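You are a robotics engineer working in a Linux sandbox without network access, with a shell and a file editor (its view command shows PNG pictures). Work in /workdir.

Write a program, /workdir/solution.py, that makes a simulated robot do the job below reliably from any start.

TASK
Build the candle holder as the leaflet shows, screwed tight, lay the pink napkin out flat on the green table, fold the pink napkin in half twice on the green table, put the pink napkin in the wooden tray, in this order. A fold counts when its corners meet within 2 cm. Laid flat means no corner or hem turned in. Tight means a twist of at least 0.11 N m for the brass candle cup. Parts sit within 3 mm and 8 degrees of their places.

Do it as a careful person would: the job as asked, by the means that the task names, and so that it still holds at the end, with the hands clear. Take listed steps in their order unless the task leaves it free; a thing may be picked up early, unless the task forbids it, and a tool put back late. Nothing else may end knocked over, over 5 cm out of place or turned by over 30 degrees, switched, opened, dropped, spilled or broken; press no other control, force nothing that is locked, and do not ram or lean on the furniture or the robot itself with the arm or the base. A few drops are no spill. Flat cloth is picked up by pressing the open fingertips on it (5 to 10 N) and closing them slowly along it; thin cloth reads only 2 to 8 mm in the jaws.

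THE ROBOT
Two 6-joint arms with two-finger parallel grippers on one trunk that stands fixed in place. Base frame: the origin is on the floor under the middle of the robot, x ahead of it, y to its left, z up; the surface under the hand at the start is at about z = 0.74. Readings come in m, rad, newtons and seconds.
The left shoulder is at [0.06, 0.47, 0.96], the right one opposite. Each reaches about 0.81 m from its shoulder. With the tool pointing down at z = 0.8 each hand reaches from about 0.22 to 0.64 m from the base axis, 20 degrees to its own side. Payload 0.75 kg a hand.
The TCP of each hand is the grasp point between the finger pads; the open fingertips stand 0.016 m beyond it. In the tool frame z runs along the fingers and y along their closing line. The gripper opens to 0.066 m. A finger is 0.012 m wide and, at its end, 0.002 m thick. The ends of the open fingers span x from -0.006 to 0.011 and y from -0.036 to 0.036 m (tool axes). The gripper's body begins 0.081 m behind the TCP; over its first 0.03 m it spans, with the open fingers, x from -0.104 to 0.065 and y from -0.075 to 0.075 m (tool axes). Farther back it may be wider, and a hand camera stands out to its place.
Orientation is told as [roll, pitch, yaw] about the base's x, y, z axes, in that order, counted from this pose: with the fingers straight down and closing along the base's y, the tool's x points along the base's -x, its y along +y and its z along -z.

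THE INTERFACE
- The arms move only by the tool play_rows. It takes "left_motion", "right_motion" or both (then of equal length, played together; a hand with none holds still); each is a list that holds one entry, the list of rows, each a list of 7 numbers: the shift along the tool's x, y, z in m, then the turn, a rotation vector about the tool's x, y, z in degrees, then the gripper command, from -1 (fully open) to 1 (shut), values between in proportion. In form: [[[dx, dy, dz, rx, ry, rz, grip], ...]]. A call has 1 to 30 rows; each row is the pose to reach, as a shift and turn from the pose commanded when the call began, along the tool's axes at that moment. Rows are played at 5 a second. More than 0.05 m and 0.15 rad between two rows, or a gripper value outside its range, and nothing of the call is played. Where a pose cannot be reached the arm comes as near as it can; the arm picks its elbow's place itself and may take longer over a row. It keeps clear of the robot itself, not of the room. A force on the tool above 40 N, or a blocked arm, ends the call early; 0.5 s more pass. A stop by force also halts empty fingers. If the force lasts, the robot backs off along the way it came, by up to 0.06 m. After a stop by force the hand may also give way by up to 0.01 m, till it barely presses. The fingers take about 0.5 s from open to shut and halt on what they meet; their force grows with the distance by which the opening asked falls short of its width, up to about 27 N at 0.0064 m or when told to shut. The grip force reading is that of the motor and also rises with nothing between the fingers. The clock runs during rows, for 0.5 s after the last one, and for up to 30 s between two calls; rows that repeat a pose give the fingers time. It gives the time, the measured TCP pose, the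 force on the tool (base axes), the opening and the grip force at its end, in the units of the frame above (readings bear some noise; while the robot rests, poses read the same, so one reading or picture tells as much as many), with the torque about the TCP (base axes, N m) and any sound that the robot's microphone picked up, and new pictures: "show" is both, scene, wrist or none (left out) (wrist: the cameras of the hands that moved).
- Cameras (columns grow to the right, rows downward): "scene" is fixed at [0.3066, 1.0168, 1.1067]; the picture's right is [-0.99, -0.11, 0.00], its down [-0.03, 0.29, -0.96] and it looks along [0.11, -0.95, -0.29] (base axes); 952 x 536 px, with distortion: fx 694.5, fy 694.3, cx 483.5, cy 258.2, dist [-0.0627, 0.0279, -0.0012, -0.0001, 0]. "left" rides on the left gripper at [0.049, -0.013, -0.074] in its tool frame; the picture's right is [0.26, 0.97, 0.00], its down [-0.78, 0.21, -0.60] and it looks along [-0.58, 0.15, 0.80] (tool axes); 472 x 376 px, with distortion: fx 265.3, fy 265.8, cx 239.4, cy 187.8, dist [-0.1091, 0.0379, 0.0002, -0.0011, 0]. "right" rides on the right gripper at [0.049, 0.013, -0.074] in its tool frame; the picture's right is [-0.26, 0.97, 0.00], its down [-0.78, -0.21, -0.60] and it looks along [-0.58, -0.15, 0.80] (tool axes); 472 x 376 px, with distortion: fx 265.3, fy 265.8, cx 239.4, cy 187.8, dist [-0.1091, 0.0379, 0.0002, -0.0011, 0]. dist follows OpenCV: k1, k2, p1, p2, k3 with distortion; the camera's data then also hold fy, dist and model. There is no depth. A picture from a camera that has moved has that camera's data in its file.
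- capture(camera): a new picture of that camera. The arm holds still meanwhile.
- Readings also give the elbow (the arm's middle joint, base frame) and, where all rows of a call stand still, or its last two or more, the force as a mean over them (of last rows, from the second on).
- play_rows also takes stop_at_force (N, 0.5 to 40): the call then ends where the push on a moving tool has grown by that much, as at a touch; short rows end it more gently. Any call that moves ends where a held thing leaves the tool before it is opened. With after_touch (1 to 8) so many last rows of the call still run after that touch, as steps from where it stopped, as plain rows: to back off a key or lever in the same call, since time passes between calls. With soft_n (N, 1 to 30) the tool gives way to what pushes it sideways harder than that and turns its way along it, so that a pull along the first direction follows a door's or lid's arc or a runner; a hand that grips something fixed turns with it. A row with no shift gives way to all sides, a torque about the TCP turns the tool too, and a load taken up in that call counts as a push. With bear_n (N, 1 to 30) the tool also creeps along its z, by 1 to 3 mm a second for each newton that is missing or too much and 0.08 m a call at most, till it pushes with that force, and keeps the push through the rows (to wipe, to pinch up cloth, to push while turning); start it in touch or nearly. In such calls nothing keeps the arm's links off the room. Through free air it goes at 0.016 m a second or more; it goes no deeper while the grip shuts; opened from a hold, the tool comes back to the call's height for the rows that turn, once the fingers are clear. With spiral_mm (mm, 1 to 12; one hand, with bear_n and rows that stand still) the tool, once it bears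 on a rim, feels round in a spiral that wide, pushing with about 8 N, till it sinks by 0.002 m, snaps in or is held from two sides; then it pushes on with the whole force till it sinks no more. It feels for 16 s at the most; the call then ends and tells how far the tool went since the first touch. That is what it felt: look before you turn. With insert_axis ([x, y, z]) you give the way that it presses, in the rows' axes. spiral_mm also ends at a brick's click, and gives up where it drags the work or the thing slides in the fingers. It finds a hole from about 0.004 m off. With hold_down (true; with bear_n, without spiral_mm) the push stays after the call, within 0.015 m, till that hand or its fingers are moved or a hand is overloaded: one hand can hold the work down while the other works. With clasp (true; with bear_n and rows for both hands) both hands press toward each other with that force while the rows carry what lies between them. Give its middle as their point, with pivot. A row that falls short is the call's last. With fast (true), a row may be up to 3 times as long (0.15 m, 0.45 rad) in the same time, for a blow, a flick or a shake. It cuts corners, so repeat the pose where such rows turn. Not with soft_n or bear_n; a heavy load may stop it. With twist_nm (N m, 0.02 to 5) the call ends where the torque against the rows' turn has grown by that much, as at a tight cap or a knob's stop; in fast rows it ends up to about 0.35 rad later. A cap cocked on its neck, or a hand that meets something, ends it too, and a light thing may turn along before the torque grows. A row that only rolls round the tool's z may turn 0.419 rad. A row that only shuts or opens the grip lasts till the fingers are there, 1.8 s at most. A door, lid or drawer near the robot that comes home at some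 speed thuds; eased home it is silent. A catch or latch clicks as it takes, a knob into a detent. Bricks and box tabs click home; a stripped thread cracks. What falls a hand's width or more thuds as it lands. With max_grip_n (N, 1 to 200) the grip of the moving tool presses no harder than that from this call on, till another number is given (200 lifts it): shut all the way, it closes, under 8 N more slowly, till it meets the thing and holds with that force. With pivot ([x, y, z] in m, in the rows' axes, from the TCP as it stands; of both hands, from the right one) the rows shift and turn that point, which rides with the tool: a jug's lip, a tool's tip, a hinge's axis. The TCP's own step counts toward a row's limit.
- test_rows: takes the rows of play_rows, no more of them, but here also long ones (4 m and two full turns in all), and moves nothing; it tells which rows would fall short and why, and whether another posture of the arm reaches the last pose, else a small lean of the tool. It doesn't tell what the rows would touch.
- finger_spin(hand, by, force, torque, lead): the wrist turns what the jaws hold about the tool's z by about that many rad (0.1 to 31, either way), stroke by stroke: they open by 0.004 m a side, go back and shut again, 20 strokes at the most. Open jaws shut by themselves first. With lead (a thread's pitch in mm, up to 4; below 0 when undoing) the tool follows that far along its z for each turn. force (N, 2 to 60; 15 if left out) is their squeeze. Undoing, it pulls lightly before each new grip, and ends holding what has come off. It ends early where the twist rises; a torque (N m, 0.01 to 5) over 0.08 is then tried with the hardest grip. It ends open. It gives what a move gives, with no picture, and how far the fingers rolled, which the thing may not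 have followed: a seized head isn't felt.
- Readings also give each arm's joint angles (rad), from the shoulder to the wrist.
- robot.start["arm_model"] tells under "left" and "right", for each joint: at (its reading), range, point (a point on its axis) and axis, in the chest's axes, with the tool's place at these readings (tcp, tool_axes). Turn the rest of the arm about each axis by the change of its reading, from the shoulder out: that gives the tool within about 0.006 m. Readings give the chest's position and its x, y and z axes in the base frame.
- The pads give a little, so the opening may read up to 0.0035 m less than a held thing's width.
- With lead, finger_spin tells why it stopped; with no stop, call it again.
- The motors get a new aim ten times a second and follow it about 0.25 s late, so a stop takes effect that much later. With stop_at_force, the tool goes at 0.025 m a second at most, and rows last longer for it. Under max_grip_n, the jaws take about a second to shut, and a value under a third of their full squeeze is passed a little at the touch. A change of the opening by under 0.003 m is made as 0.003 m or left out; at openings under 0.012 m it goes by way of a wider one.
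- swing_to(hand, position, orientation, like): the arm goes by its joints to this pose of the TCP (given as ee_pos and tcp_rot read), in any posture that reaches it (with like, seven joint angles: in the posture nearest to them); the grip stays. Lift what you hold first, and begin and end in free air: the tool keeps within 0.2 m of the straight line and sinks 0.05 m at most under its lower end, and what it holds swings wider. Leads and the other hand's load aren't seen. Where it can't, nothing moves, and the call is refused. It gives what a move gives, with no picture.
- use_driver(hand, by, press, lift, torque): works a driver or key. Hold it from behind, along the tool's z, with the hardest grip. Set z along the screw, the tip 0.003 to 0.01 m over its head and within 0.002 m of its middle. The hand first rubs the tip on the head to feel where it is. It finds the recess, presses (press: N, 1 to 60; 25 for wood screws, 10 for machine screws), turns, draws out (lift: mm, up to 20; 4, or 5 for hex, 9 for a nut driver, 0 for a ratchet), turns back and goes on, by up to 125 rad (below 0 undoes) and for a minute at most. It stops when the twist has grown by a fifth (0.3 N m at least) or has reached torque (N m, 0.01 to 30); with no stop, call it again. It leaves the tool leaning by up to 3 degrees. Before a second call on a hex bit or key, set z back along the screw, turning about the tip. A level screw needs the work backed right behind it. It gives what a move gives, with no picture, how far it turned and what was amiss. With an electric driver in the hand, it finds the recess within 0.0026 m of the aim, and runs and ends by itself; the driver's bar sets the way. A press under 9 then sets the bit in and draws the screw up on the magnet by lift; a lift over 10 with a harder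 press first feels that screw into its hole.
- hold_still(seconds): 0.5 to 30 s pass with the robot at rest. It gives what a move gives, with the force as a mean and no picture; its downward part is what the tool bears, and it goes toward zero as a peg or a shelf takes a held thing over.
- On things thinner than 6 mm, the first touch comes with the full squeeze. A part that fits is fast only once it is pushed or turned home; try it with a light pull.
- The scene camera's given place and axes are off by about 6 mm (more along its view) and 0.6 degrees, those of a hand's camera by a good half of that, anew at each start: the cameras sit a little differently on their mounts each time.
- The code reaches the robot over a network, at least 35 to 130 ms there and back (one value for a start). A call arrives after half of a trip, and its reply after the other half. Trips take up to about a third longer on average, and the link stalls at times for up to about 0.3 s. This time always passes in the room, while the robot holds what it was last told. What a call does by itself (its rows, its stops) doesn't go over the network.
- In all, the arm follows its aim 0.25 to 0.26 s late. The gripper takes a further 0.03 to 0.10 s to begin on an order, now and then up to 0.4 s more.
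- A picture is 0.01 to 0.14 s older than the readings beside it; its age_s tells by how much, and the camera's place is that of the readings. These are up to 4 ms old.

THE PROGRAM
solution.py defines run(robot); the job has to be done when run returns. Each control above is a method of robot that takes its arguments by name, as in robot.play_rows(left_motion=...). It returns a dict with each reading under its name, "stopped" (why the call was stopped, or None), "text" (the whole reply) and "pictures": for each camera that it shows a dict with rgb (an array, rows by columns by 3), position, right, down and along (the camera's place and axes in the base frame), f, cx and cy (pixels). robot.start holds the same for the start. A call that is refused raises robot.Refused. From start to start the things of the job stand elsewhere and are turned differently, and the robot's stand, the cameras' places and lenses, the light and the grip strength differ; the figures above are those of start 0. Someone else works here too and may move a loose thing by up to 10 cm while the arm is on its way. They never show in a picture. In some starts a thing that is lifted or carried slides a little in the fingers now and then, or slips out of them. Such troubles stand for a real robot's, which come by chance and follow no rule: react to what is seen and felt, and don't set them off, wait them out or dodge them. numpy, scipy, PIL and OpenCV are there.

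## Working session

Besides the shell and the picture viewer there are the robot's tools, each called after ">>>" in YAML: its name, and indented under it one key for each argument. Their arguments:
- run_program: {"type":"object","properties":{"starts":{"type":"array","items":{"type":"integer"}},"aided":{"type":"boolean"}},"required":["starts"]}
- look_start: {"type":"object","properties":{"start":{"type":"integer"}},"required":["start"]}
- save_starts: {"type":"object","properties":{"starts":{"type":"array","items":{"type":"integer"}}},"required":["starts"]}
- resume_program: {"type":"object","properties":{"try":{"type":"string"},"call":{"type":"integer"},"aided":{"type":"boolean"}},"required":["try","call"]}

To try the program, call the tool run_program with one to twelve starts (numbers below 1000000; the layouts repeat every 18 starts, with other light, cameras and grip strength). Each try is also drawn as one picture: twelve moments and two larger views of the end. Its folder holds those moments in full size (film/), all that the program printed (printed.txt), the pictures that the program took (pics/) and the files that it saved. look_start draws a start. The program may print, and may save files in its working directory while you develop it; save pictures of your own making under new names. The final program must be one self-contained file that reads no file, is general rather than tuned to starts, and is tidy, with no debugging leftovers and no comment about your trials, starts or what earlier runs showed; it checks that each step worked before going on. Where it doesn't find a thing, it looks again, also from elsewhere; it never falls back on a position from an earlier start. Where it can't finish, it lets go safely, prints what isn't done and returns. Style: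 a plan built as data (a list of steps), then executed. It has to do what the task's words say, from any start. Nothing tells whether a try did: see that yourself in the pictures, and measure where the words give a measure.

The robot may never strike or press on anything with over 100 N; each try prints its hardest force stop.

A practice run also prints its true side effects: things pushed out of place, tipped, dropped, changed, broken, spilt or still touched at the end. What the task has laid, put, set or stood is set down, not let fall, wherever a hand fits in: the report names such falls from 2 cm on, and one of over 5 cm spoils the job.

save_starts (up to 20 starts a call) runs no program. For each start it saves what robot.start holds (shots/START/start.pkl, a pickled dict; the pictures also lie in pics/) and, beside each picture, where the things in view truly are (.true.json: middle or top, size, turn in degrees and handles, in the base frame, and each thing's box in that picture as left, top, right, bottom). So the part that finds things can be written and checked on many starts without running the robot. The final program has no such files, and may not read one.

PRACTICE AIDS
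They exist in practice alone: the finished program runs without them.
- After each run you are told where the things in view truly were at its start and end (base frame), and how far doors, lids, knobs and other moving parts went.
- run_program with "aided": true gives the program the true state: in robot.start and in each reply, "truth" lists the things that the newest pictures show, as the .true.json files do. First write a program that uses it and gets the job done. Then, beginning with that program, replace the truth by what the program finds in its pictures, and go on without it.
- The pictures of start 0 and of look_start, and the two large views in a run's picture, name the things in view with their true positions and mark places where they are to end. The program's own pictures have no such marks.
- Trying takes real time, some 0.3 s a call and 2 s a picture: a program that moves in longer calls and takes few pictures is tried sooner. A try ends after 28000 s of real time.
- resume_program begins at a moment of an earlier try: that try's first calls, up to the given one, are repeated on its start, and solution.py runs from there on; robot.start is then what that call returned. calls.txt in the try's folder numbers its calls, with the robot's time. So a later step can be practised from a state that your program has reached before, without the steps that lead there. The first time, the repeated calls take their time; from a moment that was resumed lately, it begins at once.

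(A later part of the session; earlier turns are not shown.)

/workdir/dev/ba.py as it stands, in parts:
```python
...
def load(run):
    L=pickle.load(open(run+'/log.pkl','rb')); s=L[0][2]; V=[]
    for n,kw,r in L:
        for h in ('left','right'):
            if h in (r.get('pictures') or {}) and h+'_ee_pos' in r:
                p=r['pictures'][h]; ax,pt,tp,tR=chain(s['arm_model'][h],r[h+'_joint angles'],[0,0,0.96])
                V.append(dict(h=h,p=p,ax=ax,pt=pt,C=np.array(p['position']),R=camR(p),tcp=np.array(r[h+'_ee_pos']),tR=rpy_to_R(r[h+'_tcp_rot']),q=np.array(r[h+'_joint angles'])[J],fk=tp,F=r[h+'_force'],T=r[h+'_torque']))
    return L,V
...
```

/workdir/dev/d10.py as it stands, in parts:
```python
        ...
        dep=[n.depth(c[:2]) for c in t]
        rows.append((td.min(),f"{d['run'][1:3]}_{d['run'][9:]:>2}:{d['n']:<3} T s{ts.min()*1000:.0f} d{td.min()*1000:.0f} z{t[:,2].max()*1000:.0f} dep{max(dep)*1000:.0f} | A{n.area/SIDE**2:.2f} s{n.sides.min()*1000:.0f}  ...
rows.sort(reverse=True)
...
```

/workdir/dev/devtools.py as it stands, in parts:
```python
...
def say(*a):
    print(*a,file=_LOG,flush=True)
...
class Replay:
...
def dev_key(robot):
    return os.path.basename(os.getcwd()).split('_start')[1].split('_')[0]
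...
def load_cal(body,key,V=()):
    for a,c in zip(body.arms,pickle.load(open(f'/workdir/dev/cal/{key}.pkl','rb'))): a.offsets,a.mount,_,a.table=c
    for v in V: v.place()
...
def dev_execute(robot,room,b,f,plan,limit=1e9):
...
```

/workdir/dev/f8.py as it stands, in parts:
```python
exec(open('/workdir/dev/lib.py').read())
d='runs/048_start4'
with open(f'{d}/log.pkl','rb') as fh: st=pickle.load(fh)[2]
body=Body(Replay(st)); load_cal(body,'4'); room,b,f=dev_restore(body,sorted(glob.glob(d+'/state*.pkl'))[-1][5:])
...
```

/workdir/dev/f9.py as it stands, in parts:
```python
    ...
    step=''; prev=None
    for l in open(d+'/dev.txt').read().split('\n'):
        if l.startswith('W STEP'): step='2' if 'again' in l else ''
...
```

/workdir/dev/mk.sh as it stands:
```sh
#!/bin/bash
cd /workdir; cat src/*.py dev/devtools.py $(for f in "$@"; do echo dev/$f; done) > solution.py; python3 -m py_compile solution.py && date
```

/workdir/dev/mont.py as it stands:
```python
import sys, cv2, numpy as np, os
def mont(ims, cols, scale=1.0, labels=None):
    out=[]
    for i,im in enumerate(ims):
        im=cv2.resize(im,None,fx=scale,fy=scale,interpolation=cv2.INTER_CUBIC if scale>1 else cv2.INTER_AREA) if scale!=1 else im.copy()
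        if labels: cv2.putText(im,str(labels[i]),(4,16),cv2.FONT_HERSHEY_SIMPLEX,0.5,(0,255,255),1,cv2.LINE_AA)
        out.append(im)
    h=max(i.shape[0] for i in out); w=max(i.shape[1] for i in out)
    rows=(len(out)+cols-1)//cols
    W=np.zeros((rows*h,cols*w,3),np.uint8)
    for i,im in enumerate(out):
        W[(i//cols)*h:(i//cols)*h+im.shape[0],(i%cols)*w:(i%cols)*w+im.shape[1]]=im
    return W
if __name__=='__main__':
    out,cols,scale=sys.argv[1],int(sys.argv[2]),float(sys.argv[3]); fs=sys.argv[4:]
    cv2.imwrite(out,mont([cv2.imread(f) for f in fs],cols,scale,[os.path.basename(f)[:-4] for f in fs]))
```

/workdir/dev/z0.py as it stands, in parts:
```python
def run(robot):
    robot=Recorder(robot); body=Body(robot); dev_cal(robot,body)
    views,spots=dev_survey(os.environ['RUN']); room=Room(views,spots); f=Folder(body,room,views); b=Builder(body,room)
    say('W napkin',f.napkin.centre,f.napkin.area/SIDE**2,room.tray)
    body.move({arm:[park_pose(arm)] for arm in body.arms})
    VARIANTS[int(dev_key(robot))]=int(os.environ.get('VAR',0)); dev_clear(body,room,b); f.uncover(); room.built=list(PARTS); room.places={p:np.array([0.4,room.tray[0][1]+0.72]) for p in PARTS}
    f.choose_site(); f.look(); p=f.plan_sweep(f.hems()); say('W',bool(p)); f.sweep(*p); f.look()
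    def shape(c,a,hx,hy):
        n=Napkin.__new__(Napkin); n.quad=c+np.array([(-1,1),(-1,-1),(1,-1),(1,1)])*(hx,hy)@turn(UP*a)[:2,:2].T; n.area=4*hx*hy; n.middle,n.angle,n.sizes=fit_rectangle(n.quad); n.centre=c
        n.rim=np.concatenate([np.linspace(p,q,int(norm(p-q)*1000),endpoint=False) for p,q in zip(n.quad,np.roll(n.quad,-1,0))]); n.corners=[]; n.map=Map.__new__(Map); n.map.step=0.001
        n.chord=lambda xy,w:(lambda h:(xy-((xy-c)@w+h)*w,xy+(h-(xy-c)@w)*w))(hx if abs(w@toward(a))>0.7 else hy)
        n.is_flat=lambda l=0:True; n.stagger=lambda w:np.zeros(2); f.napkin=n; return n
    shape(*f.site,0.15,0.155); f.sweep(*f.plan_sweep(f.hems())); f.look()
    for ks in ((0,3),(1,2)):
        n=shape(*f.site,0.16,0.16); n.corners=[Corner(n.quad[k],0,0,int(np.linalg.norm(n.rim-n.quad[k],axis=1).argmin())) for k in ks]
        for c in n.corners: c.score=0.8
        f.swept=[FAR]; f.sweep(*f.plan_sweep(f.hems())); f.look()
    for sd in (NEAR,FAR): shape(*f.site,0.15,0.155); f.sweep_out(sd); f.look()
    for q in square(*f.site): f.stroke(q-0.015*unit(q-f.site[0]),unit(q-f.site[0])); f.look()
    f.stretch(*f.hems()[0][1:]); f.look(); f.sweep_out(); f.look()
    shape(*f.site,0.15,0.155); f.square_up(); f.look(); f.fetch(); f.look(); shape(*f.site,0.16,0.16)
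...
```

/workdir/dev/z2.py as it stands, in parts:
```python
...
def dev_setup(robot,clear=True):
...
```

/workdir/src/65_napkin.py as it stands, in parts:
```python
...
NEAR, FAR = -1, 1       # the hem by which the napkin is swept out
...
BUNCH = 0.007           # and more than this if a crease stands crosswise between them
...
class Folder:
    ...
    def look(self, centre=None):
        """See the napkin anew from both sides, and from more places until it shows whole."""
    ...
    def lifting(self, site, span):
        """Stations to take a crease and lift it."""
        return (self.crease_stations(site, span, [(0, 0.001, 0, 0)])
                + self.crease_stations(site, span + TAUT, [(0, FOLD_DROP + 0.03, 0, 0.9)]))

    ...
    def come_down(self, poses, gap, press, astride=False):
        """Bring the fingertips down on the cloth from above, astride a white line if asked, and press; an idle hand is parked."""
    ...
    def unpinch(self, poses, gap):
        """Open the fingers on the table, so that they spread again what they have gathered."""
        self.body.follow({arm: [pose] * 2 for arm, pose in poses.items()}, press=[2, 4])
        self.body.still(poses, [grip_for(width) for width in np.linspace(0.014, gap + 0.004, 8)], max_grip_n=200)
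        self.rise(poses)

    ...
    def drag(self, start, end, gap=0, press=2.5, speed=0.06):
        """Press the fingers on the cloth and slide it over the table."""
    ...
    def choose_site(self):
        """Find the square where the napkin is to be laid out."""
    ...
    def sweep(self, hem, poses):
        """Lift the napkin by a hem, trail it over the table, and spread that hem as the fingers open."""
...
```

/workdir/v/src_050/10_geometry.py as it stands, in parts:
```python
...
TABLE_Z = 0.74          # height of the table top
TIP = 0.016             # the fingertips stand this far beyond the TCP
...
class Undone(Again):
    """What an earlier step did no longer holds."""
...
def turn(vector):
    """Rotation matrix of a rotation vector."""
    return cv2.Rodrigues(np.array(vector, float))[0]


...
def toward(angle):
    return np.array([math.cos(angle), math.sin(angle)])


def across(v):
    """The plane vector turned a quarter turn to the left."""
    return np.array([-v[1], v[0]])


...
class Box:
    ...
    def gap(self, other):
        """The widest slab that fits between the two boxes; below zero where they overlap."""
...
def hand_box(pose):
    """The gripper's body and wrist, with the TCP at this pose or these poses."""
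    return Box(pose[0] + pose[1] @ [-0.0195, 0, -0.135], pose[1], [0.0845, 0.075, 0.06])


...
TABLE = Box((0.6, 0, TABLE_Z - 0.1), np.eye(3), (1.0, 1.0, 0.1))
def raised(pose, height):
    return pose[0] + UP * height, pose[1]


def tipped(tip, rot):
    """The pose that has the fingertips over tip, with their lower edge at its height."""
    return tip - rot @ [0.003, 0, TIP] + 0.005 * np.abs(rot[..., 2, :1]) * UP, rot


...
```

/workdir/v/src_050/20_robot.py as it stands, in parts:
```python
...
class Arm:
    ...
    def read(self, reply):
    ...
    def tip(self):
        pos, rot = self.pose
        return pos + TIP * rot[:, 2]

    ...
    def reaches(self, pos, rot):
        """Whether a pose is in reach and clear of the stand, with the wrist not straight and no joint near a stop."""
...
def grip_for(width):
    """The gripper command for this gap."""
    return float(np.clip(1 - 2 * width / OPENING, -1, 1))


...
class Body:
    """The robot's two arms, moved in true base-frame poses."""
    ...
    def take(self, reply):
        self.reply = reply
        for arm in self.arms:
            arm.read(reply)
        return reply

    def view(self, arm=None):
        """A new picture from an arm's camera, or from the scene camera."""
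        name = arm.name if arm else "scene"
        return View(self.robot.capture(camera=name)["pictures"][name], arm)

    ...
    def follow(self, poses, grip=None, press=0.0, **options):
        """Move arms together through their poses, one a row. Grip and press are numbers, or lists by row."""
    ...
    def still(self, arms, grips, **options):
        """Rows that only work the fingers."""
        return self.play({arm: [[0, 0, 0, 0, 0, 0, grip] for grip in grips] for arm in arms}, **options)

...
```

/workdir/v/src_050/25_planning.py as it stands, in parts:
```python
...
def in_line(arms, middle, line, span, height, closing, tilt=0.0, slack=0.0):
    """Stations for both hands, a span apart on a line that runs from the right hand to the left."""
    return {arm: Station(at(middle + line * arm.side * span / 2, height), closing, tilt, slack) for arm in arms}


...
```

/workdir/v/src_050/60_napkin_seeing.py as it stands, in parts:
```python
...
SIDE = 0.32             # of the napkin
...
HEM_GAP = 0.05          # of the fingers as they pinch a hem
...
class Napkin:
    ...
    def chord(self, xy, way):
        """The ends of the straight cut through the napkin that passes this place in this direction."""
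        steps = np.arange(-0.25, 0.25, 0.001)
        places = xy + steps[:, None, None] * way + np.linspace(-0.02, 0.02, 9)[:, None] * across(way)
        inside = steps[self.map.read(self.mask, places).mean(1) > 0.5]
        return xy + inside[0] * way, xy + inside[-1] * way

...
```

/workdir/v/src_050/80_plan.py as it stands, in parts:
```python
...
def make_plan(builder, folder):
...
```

```bash
cd /workdir; cat > dev/z9.py <<'E'
KEYS=[4,22,40,58,76,94,112,130,11,29,47,1]
def dev_pinch(f,poses,press,deep,step,gap=HEM_GAP):
    body=f.body
    f.come_down(poses,gap,press,True)
    fz=[round(a.force[2]) for a in poses]; z=[round(1000*(a.tip[2]-TABLE_Z),1) for a in poses]; roll=[round(a.rot[2,1],3) for a in poses]
    wide=gap
    for _ in range(4):
        widths=np.linspace(wide,0.014,math.ceil((wide-0.014)/step)+1)[1:]
        stopped=body.still(poses,[grip_for(w) for w in widths],max_grip_n=12 if press<10 else 200)
        wide=max(a.width for a in poses)
        if not stopped or wide<0.017: break
        body.follow({a:[p]*2 for a,p in poses.items()},grip=grip_for(wide),press=[press/2,press])
    w0=[a.width for a in poses]
    if not deep: body.still(poses,[1,1,1],max_grip_n=10)
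    body.follow({a:[p,p,raised(p,0.002),raised(p,0.004)] for a,p in poses.items()},press=[press/2,press/4,0,0])
    if deep: body.still(poses,[1,1,1],max_grip_n=4)
    w1=[a.width for a in poses]
    body.still(poses,[1,1],max_grip_n=200 if max(w1)<BUNCH else 10)
    w2=[a.width for a in poses]
    body.view()
    f.unpinch(poses,gap)
    return dict(fz=fz,z=z,roll=roll,w0=w0,w1=w1,w2=w2)
def dev_samples(f):
    rng=np.random.default_rng(int(dev_key(f.body.robot))+f.body.robot.n); body=f.body; bad=0
    while True:
        n=f.napkin
        if not (n.sizes[0]<0.19 and n.sizes[1]>0.28 and n.area>0.44*SIDE**2): raise Undone('spoilt')
        if n.sizes[1]<0.318 and bad<2:
            bad+=1; line=across(toward(n.angle))
            st=[in_line(body.arms,n.centre+0.045*toward(n.angle),line,s,0.001,math.pi/2,0,0.6) for s in (n.sizes[1]-0.04,0.305)]
            if poses:=f.plan(st)[1]:
                say('W restretch'); f.drag(*poses); f.look(); continue
        bad=0
        for k in range(2):
            press=float(rng.choice([4,7,12,18])); inset=float(rng.choice([0.003,0.011,0.023])); deep=bool(rng.random()<0.65); step=float(rng.choice([0.0041,0.0041,0.012])); lean=float(rng.choice([0,0,-0.4,0.4]))
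            for shift in rng.permutation([-0.04,0,0,0.04]):
                c=n.centre+shift*across(toward(n.angle)); span=0.141-inset
                middle=n.chord(c,toward(n.angle))[1]-(inset+span/2)*toward(n.angle)
                poses=f.plan(f.lifting((middle,n.angle-math.pi/2),span)[:1])[1]
                if poses: break
            if not poses: raise Undone('no reach')
            poses=poses[0]; L=body.left
            if lean:
                pos,rot=poses[L]; tip=pos+rot@[0.003,0,TIP]; tip[2]=TABLE_Z+0.001
                new=tipped(tip,rot@turn([0,lean,0]))
                if L.reaches(*new) and hand_box(new).gap(hand_box(poses[body.right]))>0.02 and hand_box(new).gap(TABLE)>0.005: poses[L]=new
            leans=[round(float(p[1][:2,2]@toward(n.angle)),2) for p in poses.values()]
            try: r=dev_pinch(f,poses,press,deep,step)
            except Again as e: say('W X again',e); continue
            say('X',dict(press=press,inset=inset,deep=deep,step=step,shift=float(shift),leans=leans,length=round(float(n.sizes[1]),3),**{k:[float(x) for x in v] for k,v in r.items()}))
        f.look()
def run(robot):
    robot,body,room,b,f=dev_setup(robot)
    f.swept=[FAR,FAR]
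    plan=make_plan(b,f)[9:13]; plan[-1].action=lambda:dev_samples(f); plan[-1].tries=30
    dev_execute(robot,room,b,f,plan,1500)
E
cat > /tmp/t.py <<'E'
s=open('/workdir/dev/z0.py').read()
a=s.index("    f.choose_site()"); b=s.index("    def shape"); c=s.index("    shape(*f.site,0.15,0.155); f.sweep(")
z9=open('/workdir/dev/z9.py').read(); z9=z9[:z9.index('def run(robot)')]
open('/workdir/dev/z0b.py','w').write(z9+s[:a]+"    f.choose_site(); f.look()\n"+s[b:c]+"""    look=f.look; cnt=[0]
    def lk(c=None):
        look(); cnt[0]+=1
        if cnt[0]>6: raise SystemExit
        return shape(np.array([0.395,0.07]),0.28,0.08,0.16 if cnt[0]%3 else 0.155)
    f.look=lk; f.look(); dev_samples(f)
""")
E
python3 /tmp/t.py; dev/mk.sh z2.py z0b.py; RUN=038_start11 VAR=0 python3 dev/fake.py 038_start11 2,3,5,6,8,9,17,19,21,22 2>&1 | grep -E '!!!|Error|^X|^W re|File' | cut -c1-260
```

```text
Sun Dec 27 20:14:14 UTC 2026
!!! limit left [ 0.8573  1.2272  0.5039 -0.1296  1.3404  1.0824]
!!! limit left [ 0.8573  1.2412  0.5094 -0.1276  1.3435  1.0824]
!!! limit left [ 0.8573  1.2412  0.5094 -0.1276  1.3435  1.0824]
!!! limit left [ 0.8573  1.2412  0.5094 -0.1276  1.3435  1.0824]
!!! limit left [ 0.8573  1.2412  0.5094 -0.1276  1.3435  1.0824]
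!!! limit left [ 0.8573  1.2412  0.5094 -0.1276  1.3435  1.0824]
!!! limit left [ 0.8573  1.2412  0.5094 -0.1276  1.3435  1.0824]
!!! limit left [ 0.8573  1.2412  0.5094 -0.1276  1.3435  1.0824]
!!! limit left [ 0.8573  1.2412  0.5094 -0.1276  1.3435  1.0824]
!!! limit left [ 0.8573  1.2412  0.5094 -0.1276  1.3435  1.0824]
!!! limit left [ 0.8573  1.2412  0.5094 -0.1276  1.3435  1.0824]
!!! limit left [ 0.8573  1.2412  0.5094 -0.1276  1.3435  1.0824]
!!! limit left [ 0.8573  1.2412  0.5094 -0.1276  1.3435  1.0824]
!!! limit left [ 0.8573  1.2412  0.5094 -0.1276  1.3435  1.0824]
X {'press': 12.0, 'inset': 0.011, 'deep': False, 'step': 0.0041, 'shift': -0.04, 'leans': [0.1, 0.3], 'length': 0.32, 'fz': [0.0, -1.0], 'z': [-0.3, -0.1], 'roll': [0.03, 0.026], 'w0': [0.014, 0.014], 'w1': [0.002, 0.002], 'w2': [0.002, 0.002]}
X {'press': 7.0, 'inset': 0.011, 'deep': True, 'step': 0.0041, 'shift': 0.0, 'leans': [-0.1, 0.1], 'length': 0.32, 'fz': [0.0, -1.0], 'z': [-0.3, -0.1], 'roll': [0.01, 0.015], 'w0': [0.014, 0.014], 'w1': [0.002, 0.002], 'w2': [0.002, 0.002]}
X {'press': 12.0, 'inset': 0.023, 'deep': False, 'step': 0.012, 'shift': 0.0, 'leans': [-0.1, 0.2], 'length': 0.32, 'fz': [0.0, -1.0], 'z': [-0.2, -0.1], 'roll': [0.026, 0.027], 'w0': [0.014, 0.014], 'w1': [0.002, 0.002], 'w2': [0.002, 0.002]}
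!!! limit left [ 0.8572  1.2288  0.5013 -0.1296  1.3418  1.0822]
!!! limit left [ 0.8572  1.2428  0.5068 -0.1276  1.3449  1.0822]
!!! limit left [ 0.8572  1.2428  0.5068 -0.1276  1.3449  1.0822]
!!! limit left [ 0.8572  1.2428  0.5068 -0.1276  1.3449  1.0822]
!!! limit left [ 0.8572  1.2428  0.5068 -0.1276  1.3449  1.0822]
!!! limit left [ 0.8572  1.2428  0.5068 -0.1276  1.3449  1.0822]
X {'press': 12.0, 'inset': 0.011, 'deep': True, 'step': 0.012, 'shift': -0.04, 'leans': [0.1, 0.3], 'length': 0.32, 'fz': [0.0, -1.0], 'z': [-0.3, -0.1], 'roll': [0.03, 0.026], 'w0': [0.014, 0.014], 'w1': [0.002, 0.002], 'w2': [0.002, 0.002]}
W restretch
X {'press': 4.0, 'inset': 0.011, 'deep': False, 'step': 0.0041, 'shift': 0.0, 'leans': [-0.1, 0.1], 'length': 0.32, 'fz': [0.0, -1.0], 'z': [-0.3, -0.1], 'roll': [0.005, 0.004], 'w0': [0.014, 0.014], 'w1': [0.002, 0.002], 'w2': [0.002, 0.002]}
X {'press': 4.0, 'inset': 0.011, 'deep': True, 'step': 0.0041, 'shift': -0.04, 'leans': [0.1, 0.3], 'length': 0.32, 'fz': [0.0, -1.0], 'z': [-0.3, -0.1], 'roll': [0.007, 0.006], 'w0': [0.014, 0.014], 'w1': [0.002, 0.002], 'w2': [0.002, 0.002]}
!!! limit left [ 0.8464  1.2281  0.489  -0.1318  1.3449  1.0702]
!!! limit left [ 0.8464  1.2363  0.4921 -0.1287  1.3476  1.0702]
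!!! limit left [ 0.8464  1.2363  0.4921 -0.1287  1.3476  1.0702]
!!! limit left [ 0.8464  1.2363  0.4921 -0.1287  1.3476  1.0702]
!!! limit left [ 0.8464  1.2363  0.4921 -0.1287  1.3476  1.0702]
!!! limit left [ 0.8464  1.2363  0.4921 -0.1287  1.3476  1.0702]
!!! limit left [ 0.8464  1.2363  0.4921 -0.1287  1.3476  1.0702]
!!! limit left [ 0.8464  1.2363  0.4921 -0.1287  1.3476  1.0702]
!!! limit left [ 0.8464  1.2363  0.4921 -0.1287  1.3476  1.0702]
X {'press': 7.0, 'inset': 0.003, 'deep': False, 'step': 0.012, 'shift': -0.04, 'leans': [0.1, 0.2], 'length': 0.32, 'fz': [0.0, -1.0], 'z': [-0.3, -0.1], 'roll': [0.015, 0.01], 'w0': [0.014, 0.014], 'w1': [0.002, 0.002], 'w2': [0.002, 0.002]}
!!! limit right [ 1.1948  1.2371  0.5995 -0.2442  1.1815  0.9969]
!!! limit right [ 1.1948  1.2371  0.5995 -0.2442  1.1815  0.9969]
!!! limit right [ 1.1948  1.2371  0.5995 -0.2442  1.1815  0.9969]
!!! limit right [ 1.1948  1.2371  0.5995 -0.2442  1.1815  0.9969]
!!! limit right [ 1.1948  1.2371  0.5995 -0.2442  1.1815  0.9969]
!!! limit right [ 1.1948  1.2371  0.5995 -0.2442  1.1815  0.9969]
!!! limit right [ 1.1948  1.2371  0.5995 -0.2442  1.1815  0.9969]
!!! limit right [ 1.1948  1.2371  0.5995 -0.2442  1.1815  0.9969]
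!!! limit right [ 1.1948  1.2371  0.5995 -0.2442  1.1815  0.9969]
!!! limit right [ 1.1948  1.2371  0.5995 -0.2442  1.1815  0.9969]
X {'press': 18.0, 'inset': 0.023, 'deep': True, 'step': 0.0041, 'shift': 0.04, 'leans': [-0.39, 0.3], 'length': 0.32, 'fz': [0.0, -1.0], 'z': [-0.2, -0.2], 'roll': [0.033, -0.046], 'w0': [0.014, 0.014], 'w1': [0.002, 0.002], 'w2': [0.002, 0.002]}
W restretch
```

```bash
cd /workdir; cat dev/lib.py | head -30; cat > /tmp/t.py <<'E'
exec(open('/workdir/dev/lib.py').read())
import glob
for d in sorted(glob.glob('/workdir/runs/047_start*')+glob.glob('/workdir/runs/048_start*')+glob.glob('/workdir/runs/050_start33')+glob.glob('/workdir/runs/050_start58')+glob.glob('/workdir/runs/050_start10')):
    step=''; want=[]; last=0
    for l in open(d+'/dev.txt'):
        if l.startswith('W STEP'): step='2' if 'again' in l else ''
        if l.startswith('  ['): last=int(l[3:l.index(']')])
        if l.startswith('W e') and step=='2': e=last
        if l.startswith('W pinch') and step=='2' and 'hard' not in l: want.append((e,l[8:].strip()))
    if not want: continue
    L=[]
    with open(d+'/log.pkl','rb') as f:
        for k in range(want[-1][0]+3): L.append(pickle.load(f))
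    b=Body(Replay(L[0][2])); load_cal(b,d.split('start')[1])
    for e,l in want:
        b.take(L[e][2]); print(d.split('/')[-1],[(round(a.q[1],3),round(a.limits[1,1],3),round(1000*(a.tip[2]-TABLE_Z),1),round(a.rot[2,1],3)) for a in b.arms],l.replace('0.00',''))
E
python3 /tmp/t.py | sed 's/np.float64//g' | cut -c1-200
```

```text
import glob
exec(''.join(open(f).read() for f in sorted(glob.glob('/workdir/src/*.py'))+['/workdir/dev/devtools.py']))
import sys; sys.path.insert(0,"/workdir/dev")
from mont import mont
def bgr(x): return np.ascontiguousarray(x[:,:,::-1])
047_start0 [((1.089), (1.222), (-0.7), (0.001)), ((0.976), (1.222), (4.1), (-0.002))] [13, 11] [0.0125, 0.0137] [3, 23]
047_start1 [((1.123), (1.222), (3.6), (-0.006)), ((1.015), (1.222), (2.5), (0.001))] [17, 11] [0.0156, 0.0153] [33, 39]
047_start22 [((1.012), (1.222), (-2.1), (-0.001)), ((1.047), (1.222), (0.8), (-0.0))] [11, 13] [0.0132, 0.0137] [22, 22]
047_start22 [((1.033), (1.222), (-1.9), (0.007)), ((1.015), (1.222), (0.8), (0.002))] [8, 9] [0.0143, 0.0137] [22, 22]
047_start22 [((1.028), (1.222), (-2.2), (-0.001)), ((1.033), (1.222), (0.6), (0.001))] [9, 10] [0.0137, 0.0134] [22, 25]
047_start22 [((1.03), (1.222), (-1.8), (-0.001)), ((1.026), (1.222), (0.9), (-0.002))] [10, 10] [0.0143, 0.0134] [22, 17]
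047_start22 [((1.127), (1.222), (-1.3), (-0.002)), ((0.936), (1.222), (3.8), (0.001))] [5, 11] [0.0137, 0.0132] [2, 22]
047_start22 [((1.143), (1.222), (-1.5), (0.002)), ((0.926), (1.222), (3.9), (0.003))] [10, 9] [0.0134, 0.0137] [22, 22]
047_start29 [((1.094), (1.222), (0.5), (0.001)), ((0.981), (1.222), (3.7), (-0.001))] [13, 18] [0.0126, 0.0138] [33, 45]
047_start4 [((1.012), (1.222), (-0.6), (0.002)), ((1.03), (1.222), (1.1), (0.003))] [6, 15] [0.0132, 0.0146] [22, 28]
047_start4 [((1.039), (1.222), (-0.8), (0.0)), ((1.037), (1.222), (0.8), (-0.003))] [11, 9] [0.0127, 0.0127] [22, 38]
047_start4 [((1.079), (1.222), (-0.9), (-0.001)), ((1.08), (1.222), (0.9), (0.0))] [11, 17] [0.037, 0.0358] [0.0129, 21]
047_start4 [((1.033), (1.222), (-0.7), (-0.001)), ((1.023), (1.222), (1.2), (-0.001))] [11, 10] [0.0146, 0.0134] [22, 34]
047_start4 [((1.058), (1.222), (-0.8), (0.001)), ((1.037), (1.222), (1.2), (-0.002))] [12, 10] [0.0129, 0.0132] [22, 27]
047_start40 [((1.034), (1.222), (-1.4), (-0.0)), ((1.022), (1.222), (1.6), (-0.002))] [15, 18] [0.0131, 0.0129] [37, 3]
047_start58 [((1.052), (1.222), (-1.8), (0.006)), ((1.044), (1.222), (0.5), (0.002))] [20, 20] [0.0145, 0.0152] [25, 23]
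047_start58 [((1.024), (1.222), (-1.4), (0.002)), ((0.993), (1.222), (0.2), (0.002))] [9, 18] [0.0191, 0.02] [22, 23]
047_start58 [((1.055), (1.222), (-1.7), (-0.0)), ((1.016), (1.222), (0.5), (-0.001))] [21, 11] [0.0153, 0.0142] [26, 21]
047_start58 [((1.027), (1.222), (-1.4), (0.002)), ((0.991), (1.222), (0.5), (-0.001))] [7, 14] [0.0139, 0.0147] [0.0138, 36]
047_start58 [((1.043), (1.222), (-1.6), (0.003)), ((0.994), (1.222), (0.7), (0.001))] [14, 19] [0.0143, 0.013] [22, 27]
047_start69 [((1.148), (1.222), (-0.5), (0.001)), ((1.104), (1.222), (0.7), (0.004))] [16, 18] [0.0292, 0.0303] [22, 28]
048_start1 [((1.047), (1.222), (3.4), (-0.006)), ((1.082), (1.222), (2.3), (-0.006))] [13, 20] [0.0204, 0.021] [0.0132, 48] [0.0126, 33]
048_start10 [((1.126), (1.222), (1.2), (-0.001)), ((1.02), (1.222), (1.3), (-0.001))] [18, 15] [0.013, 0.0122] [43, 49] [26, 26]
048_start22 [((1.047), (1.222), (-2.3), (0.006)), ((1.047), (1.222), (0.5), (0.003))] [17, 13] [0.0202, 0.0204] [0.0134, 42] [0.0123, 39]
048_start4 [((1.019), (1.222), (-0.6), (0.008)), ((1.031), (1.222), (1.2), (0.004))] [6, 13] [0.0122, 0.0127] [22, 28] [22, 22]
048_start4 [((1.023), (1.222), (-1.1), (-0.005)), ((1.042), (1.222), (0.7), (0.001))] [12, 17] [0.0123, 0.0127] [29, 43] [29, 27]
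048_start40 [((1.018), (1.222), (-0.9), (0.002)), ((1.062), (1.222), (1.7), (0.002))] [10, 15] [0.0196, 0.0202] [32, 37] [25, 25]
048_start40 [((1.013), (1.222), (-1.3), (0.004)), ((1.063), (1.222), (1.6), (0.0))] [17, 18] [0.0202, 0.0207] [32, 44] [25, 25]
048_start51 [((1.113), (1.222), (-0.3), (-0.003)), ((1.064), (1.222), (-0.1), (-0.003))] [13, 19] [0.0135, 0.0143] [24, 32] [19, 32]
048_start58 [((1.014), (1.222), (-1.5), (0.004)), ((1.044), (1.222), (0.8), (0.002))] [12, 15] [0.021, 0.0206] [0.0119, 39] [0.0104, 35]
050_start10 [((1.127), (1.222), (0.5), (-0.005)), ((1.125), (1.222), (0.9), (-0.003))] [12, 15] [0.0151, 0.0151] [41, 41] [41, 41]
050_start33 [((1.167), (1.222), (0.5), (0.0)), ((1.116), (1.222), (0.7), (-0.002))] [13, 12] [0.0143, 0.0136] [2, 41] [2, 41]
050_start33 [((1.132), (1.222), (0.3), (-0.001)), ((1.095), (1.222), (1.0), (0.0))] [17, 10] [0.0153, 0.0143] [34, 37] [31, 37]
050_start33 [((1.094), (1.222), (0.2), (-0.001)), ((1.059), (1.222), (0.7), (-0.001))] [6, 12] [0.0136, 0.0139] [2, 34] [17, 34]
050_start33 [((1.111), (1.222), (0.3), (-0.002)), ((1.109), (1.222), (0.8), (-0.002))] [18, 10] [0.015, 0.0136] [24, 37] [24, 37]
050_start33 [((1.157), (1.222), (0.7), (-0.002)), ((1.057), (1.222), (4.7), (0.008))] [6, 11] [0.0129, 0.0143] [2, 37] [2, 37]
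050_start33 [((1.143), (1.222), (0.7), (-0.002)), ((1.087), (1.222), (4.9), (0.003))] [15, 6] [0.015, 0.0133] [2, 34] [17, 27]
050_start58 [((0.998), (1.222), (-1.3), (0.002)), ((1.035), (1.222), (0.7), (0.004))] [8, 16] [0.0143, 0.0146] [22, 23] [18, 18]
050_start58 [((1.03), (1.222), (-1.4), (-0.004)), ((1.05), (1.222), (0.5), (-0.002))] [10, 11] [0.0123, 0.0138] [3, 34] [23, 34]
050_start58 [((1.038), (1.222), (-1.6), (-0.005)), ((1.095), (1.222), (0.8), (-0.0))] [10, 12] [0.0138, 0.0146] [42, 27] [27, 19]
```

```bash
cd /workdir; dev/mk.sh z2.py z9.py
```

```text
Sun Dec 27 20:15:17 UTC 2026
```

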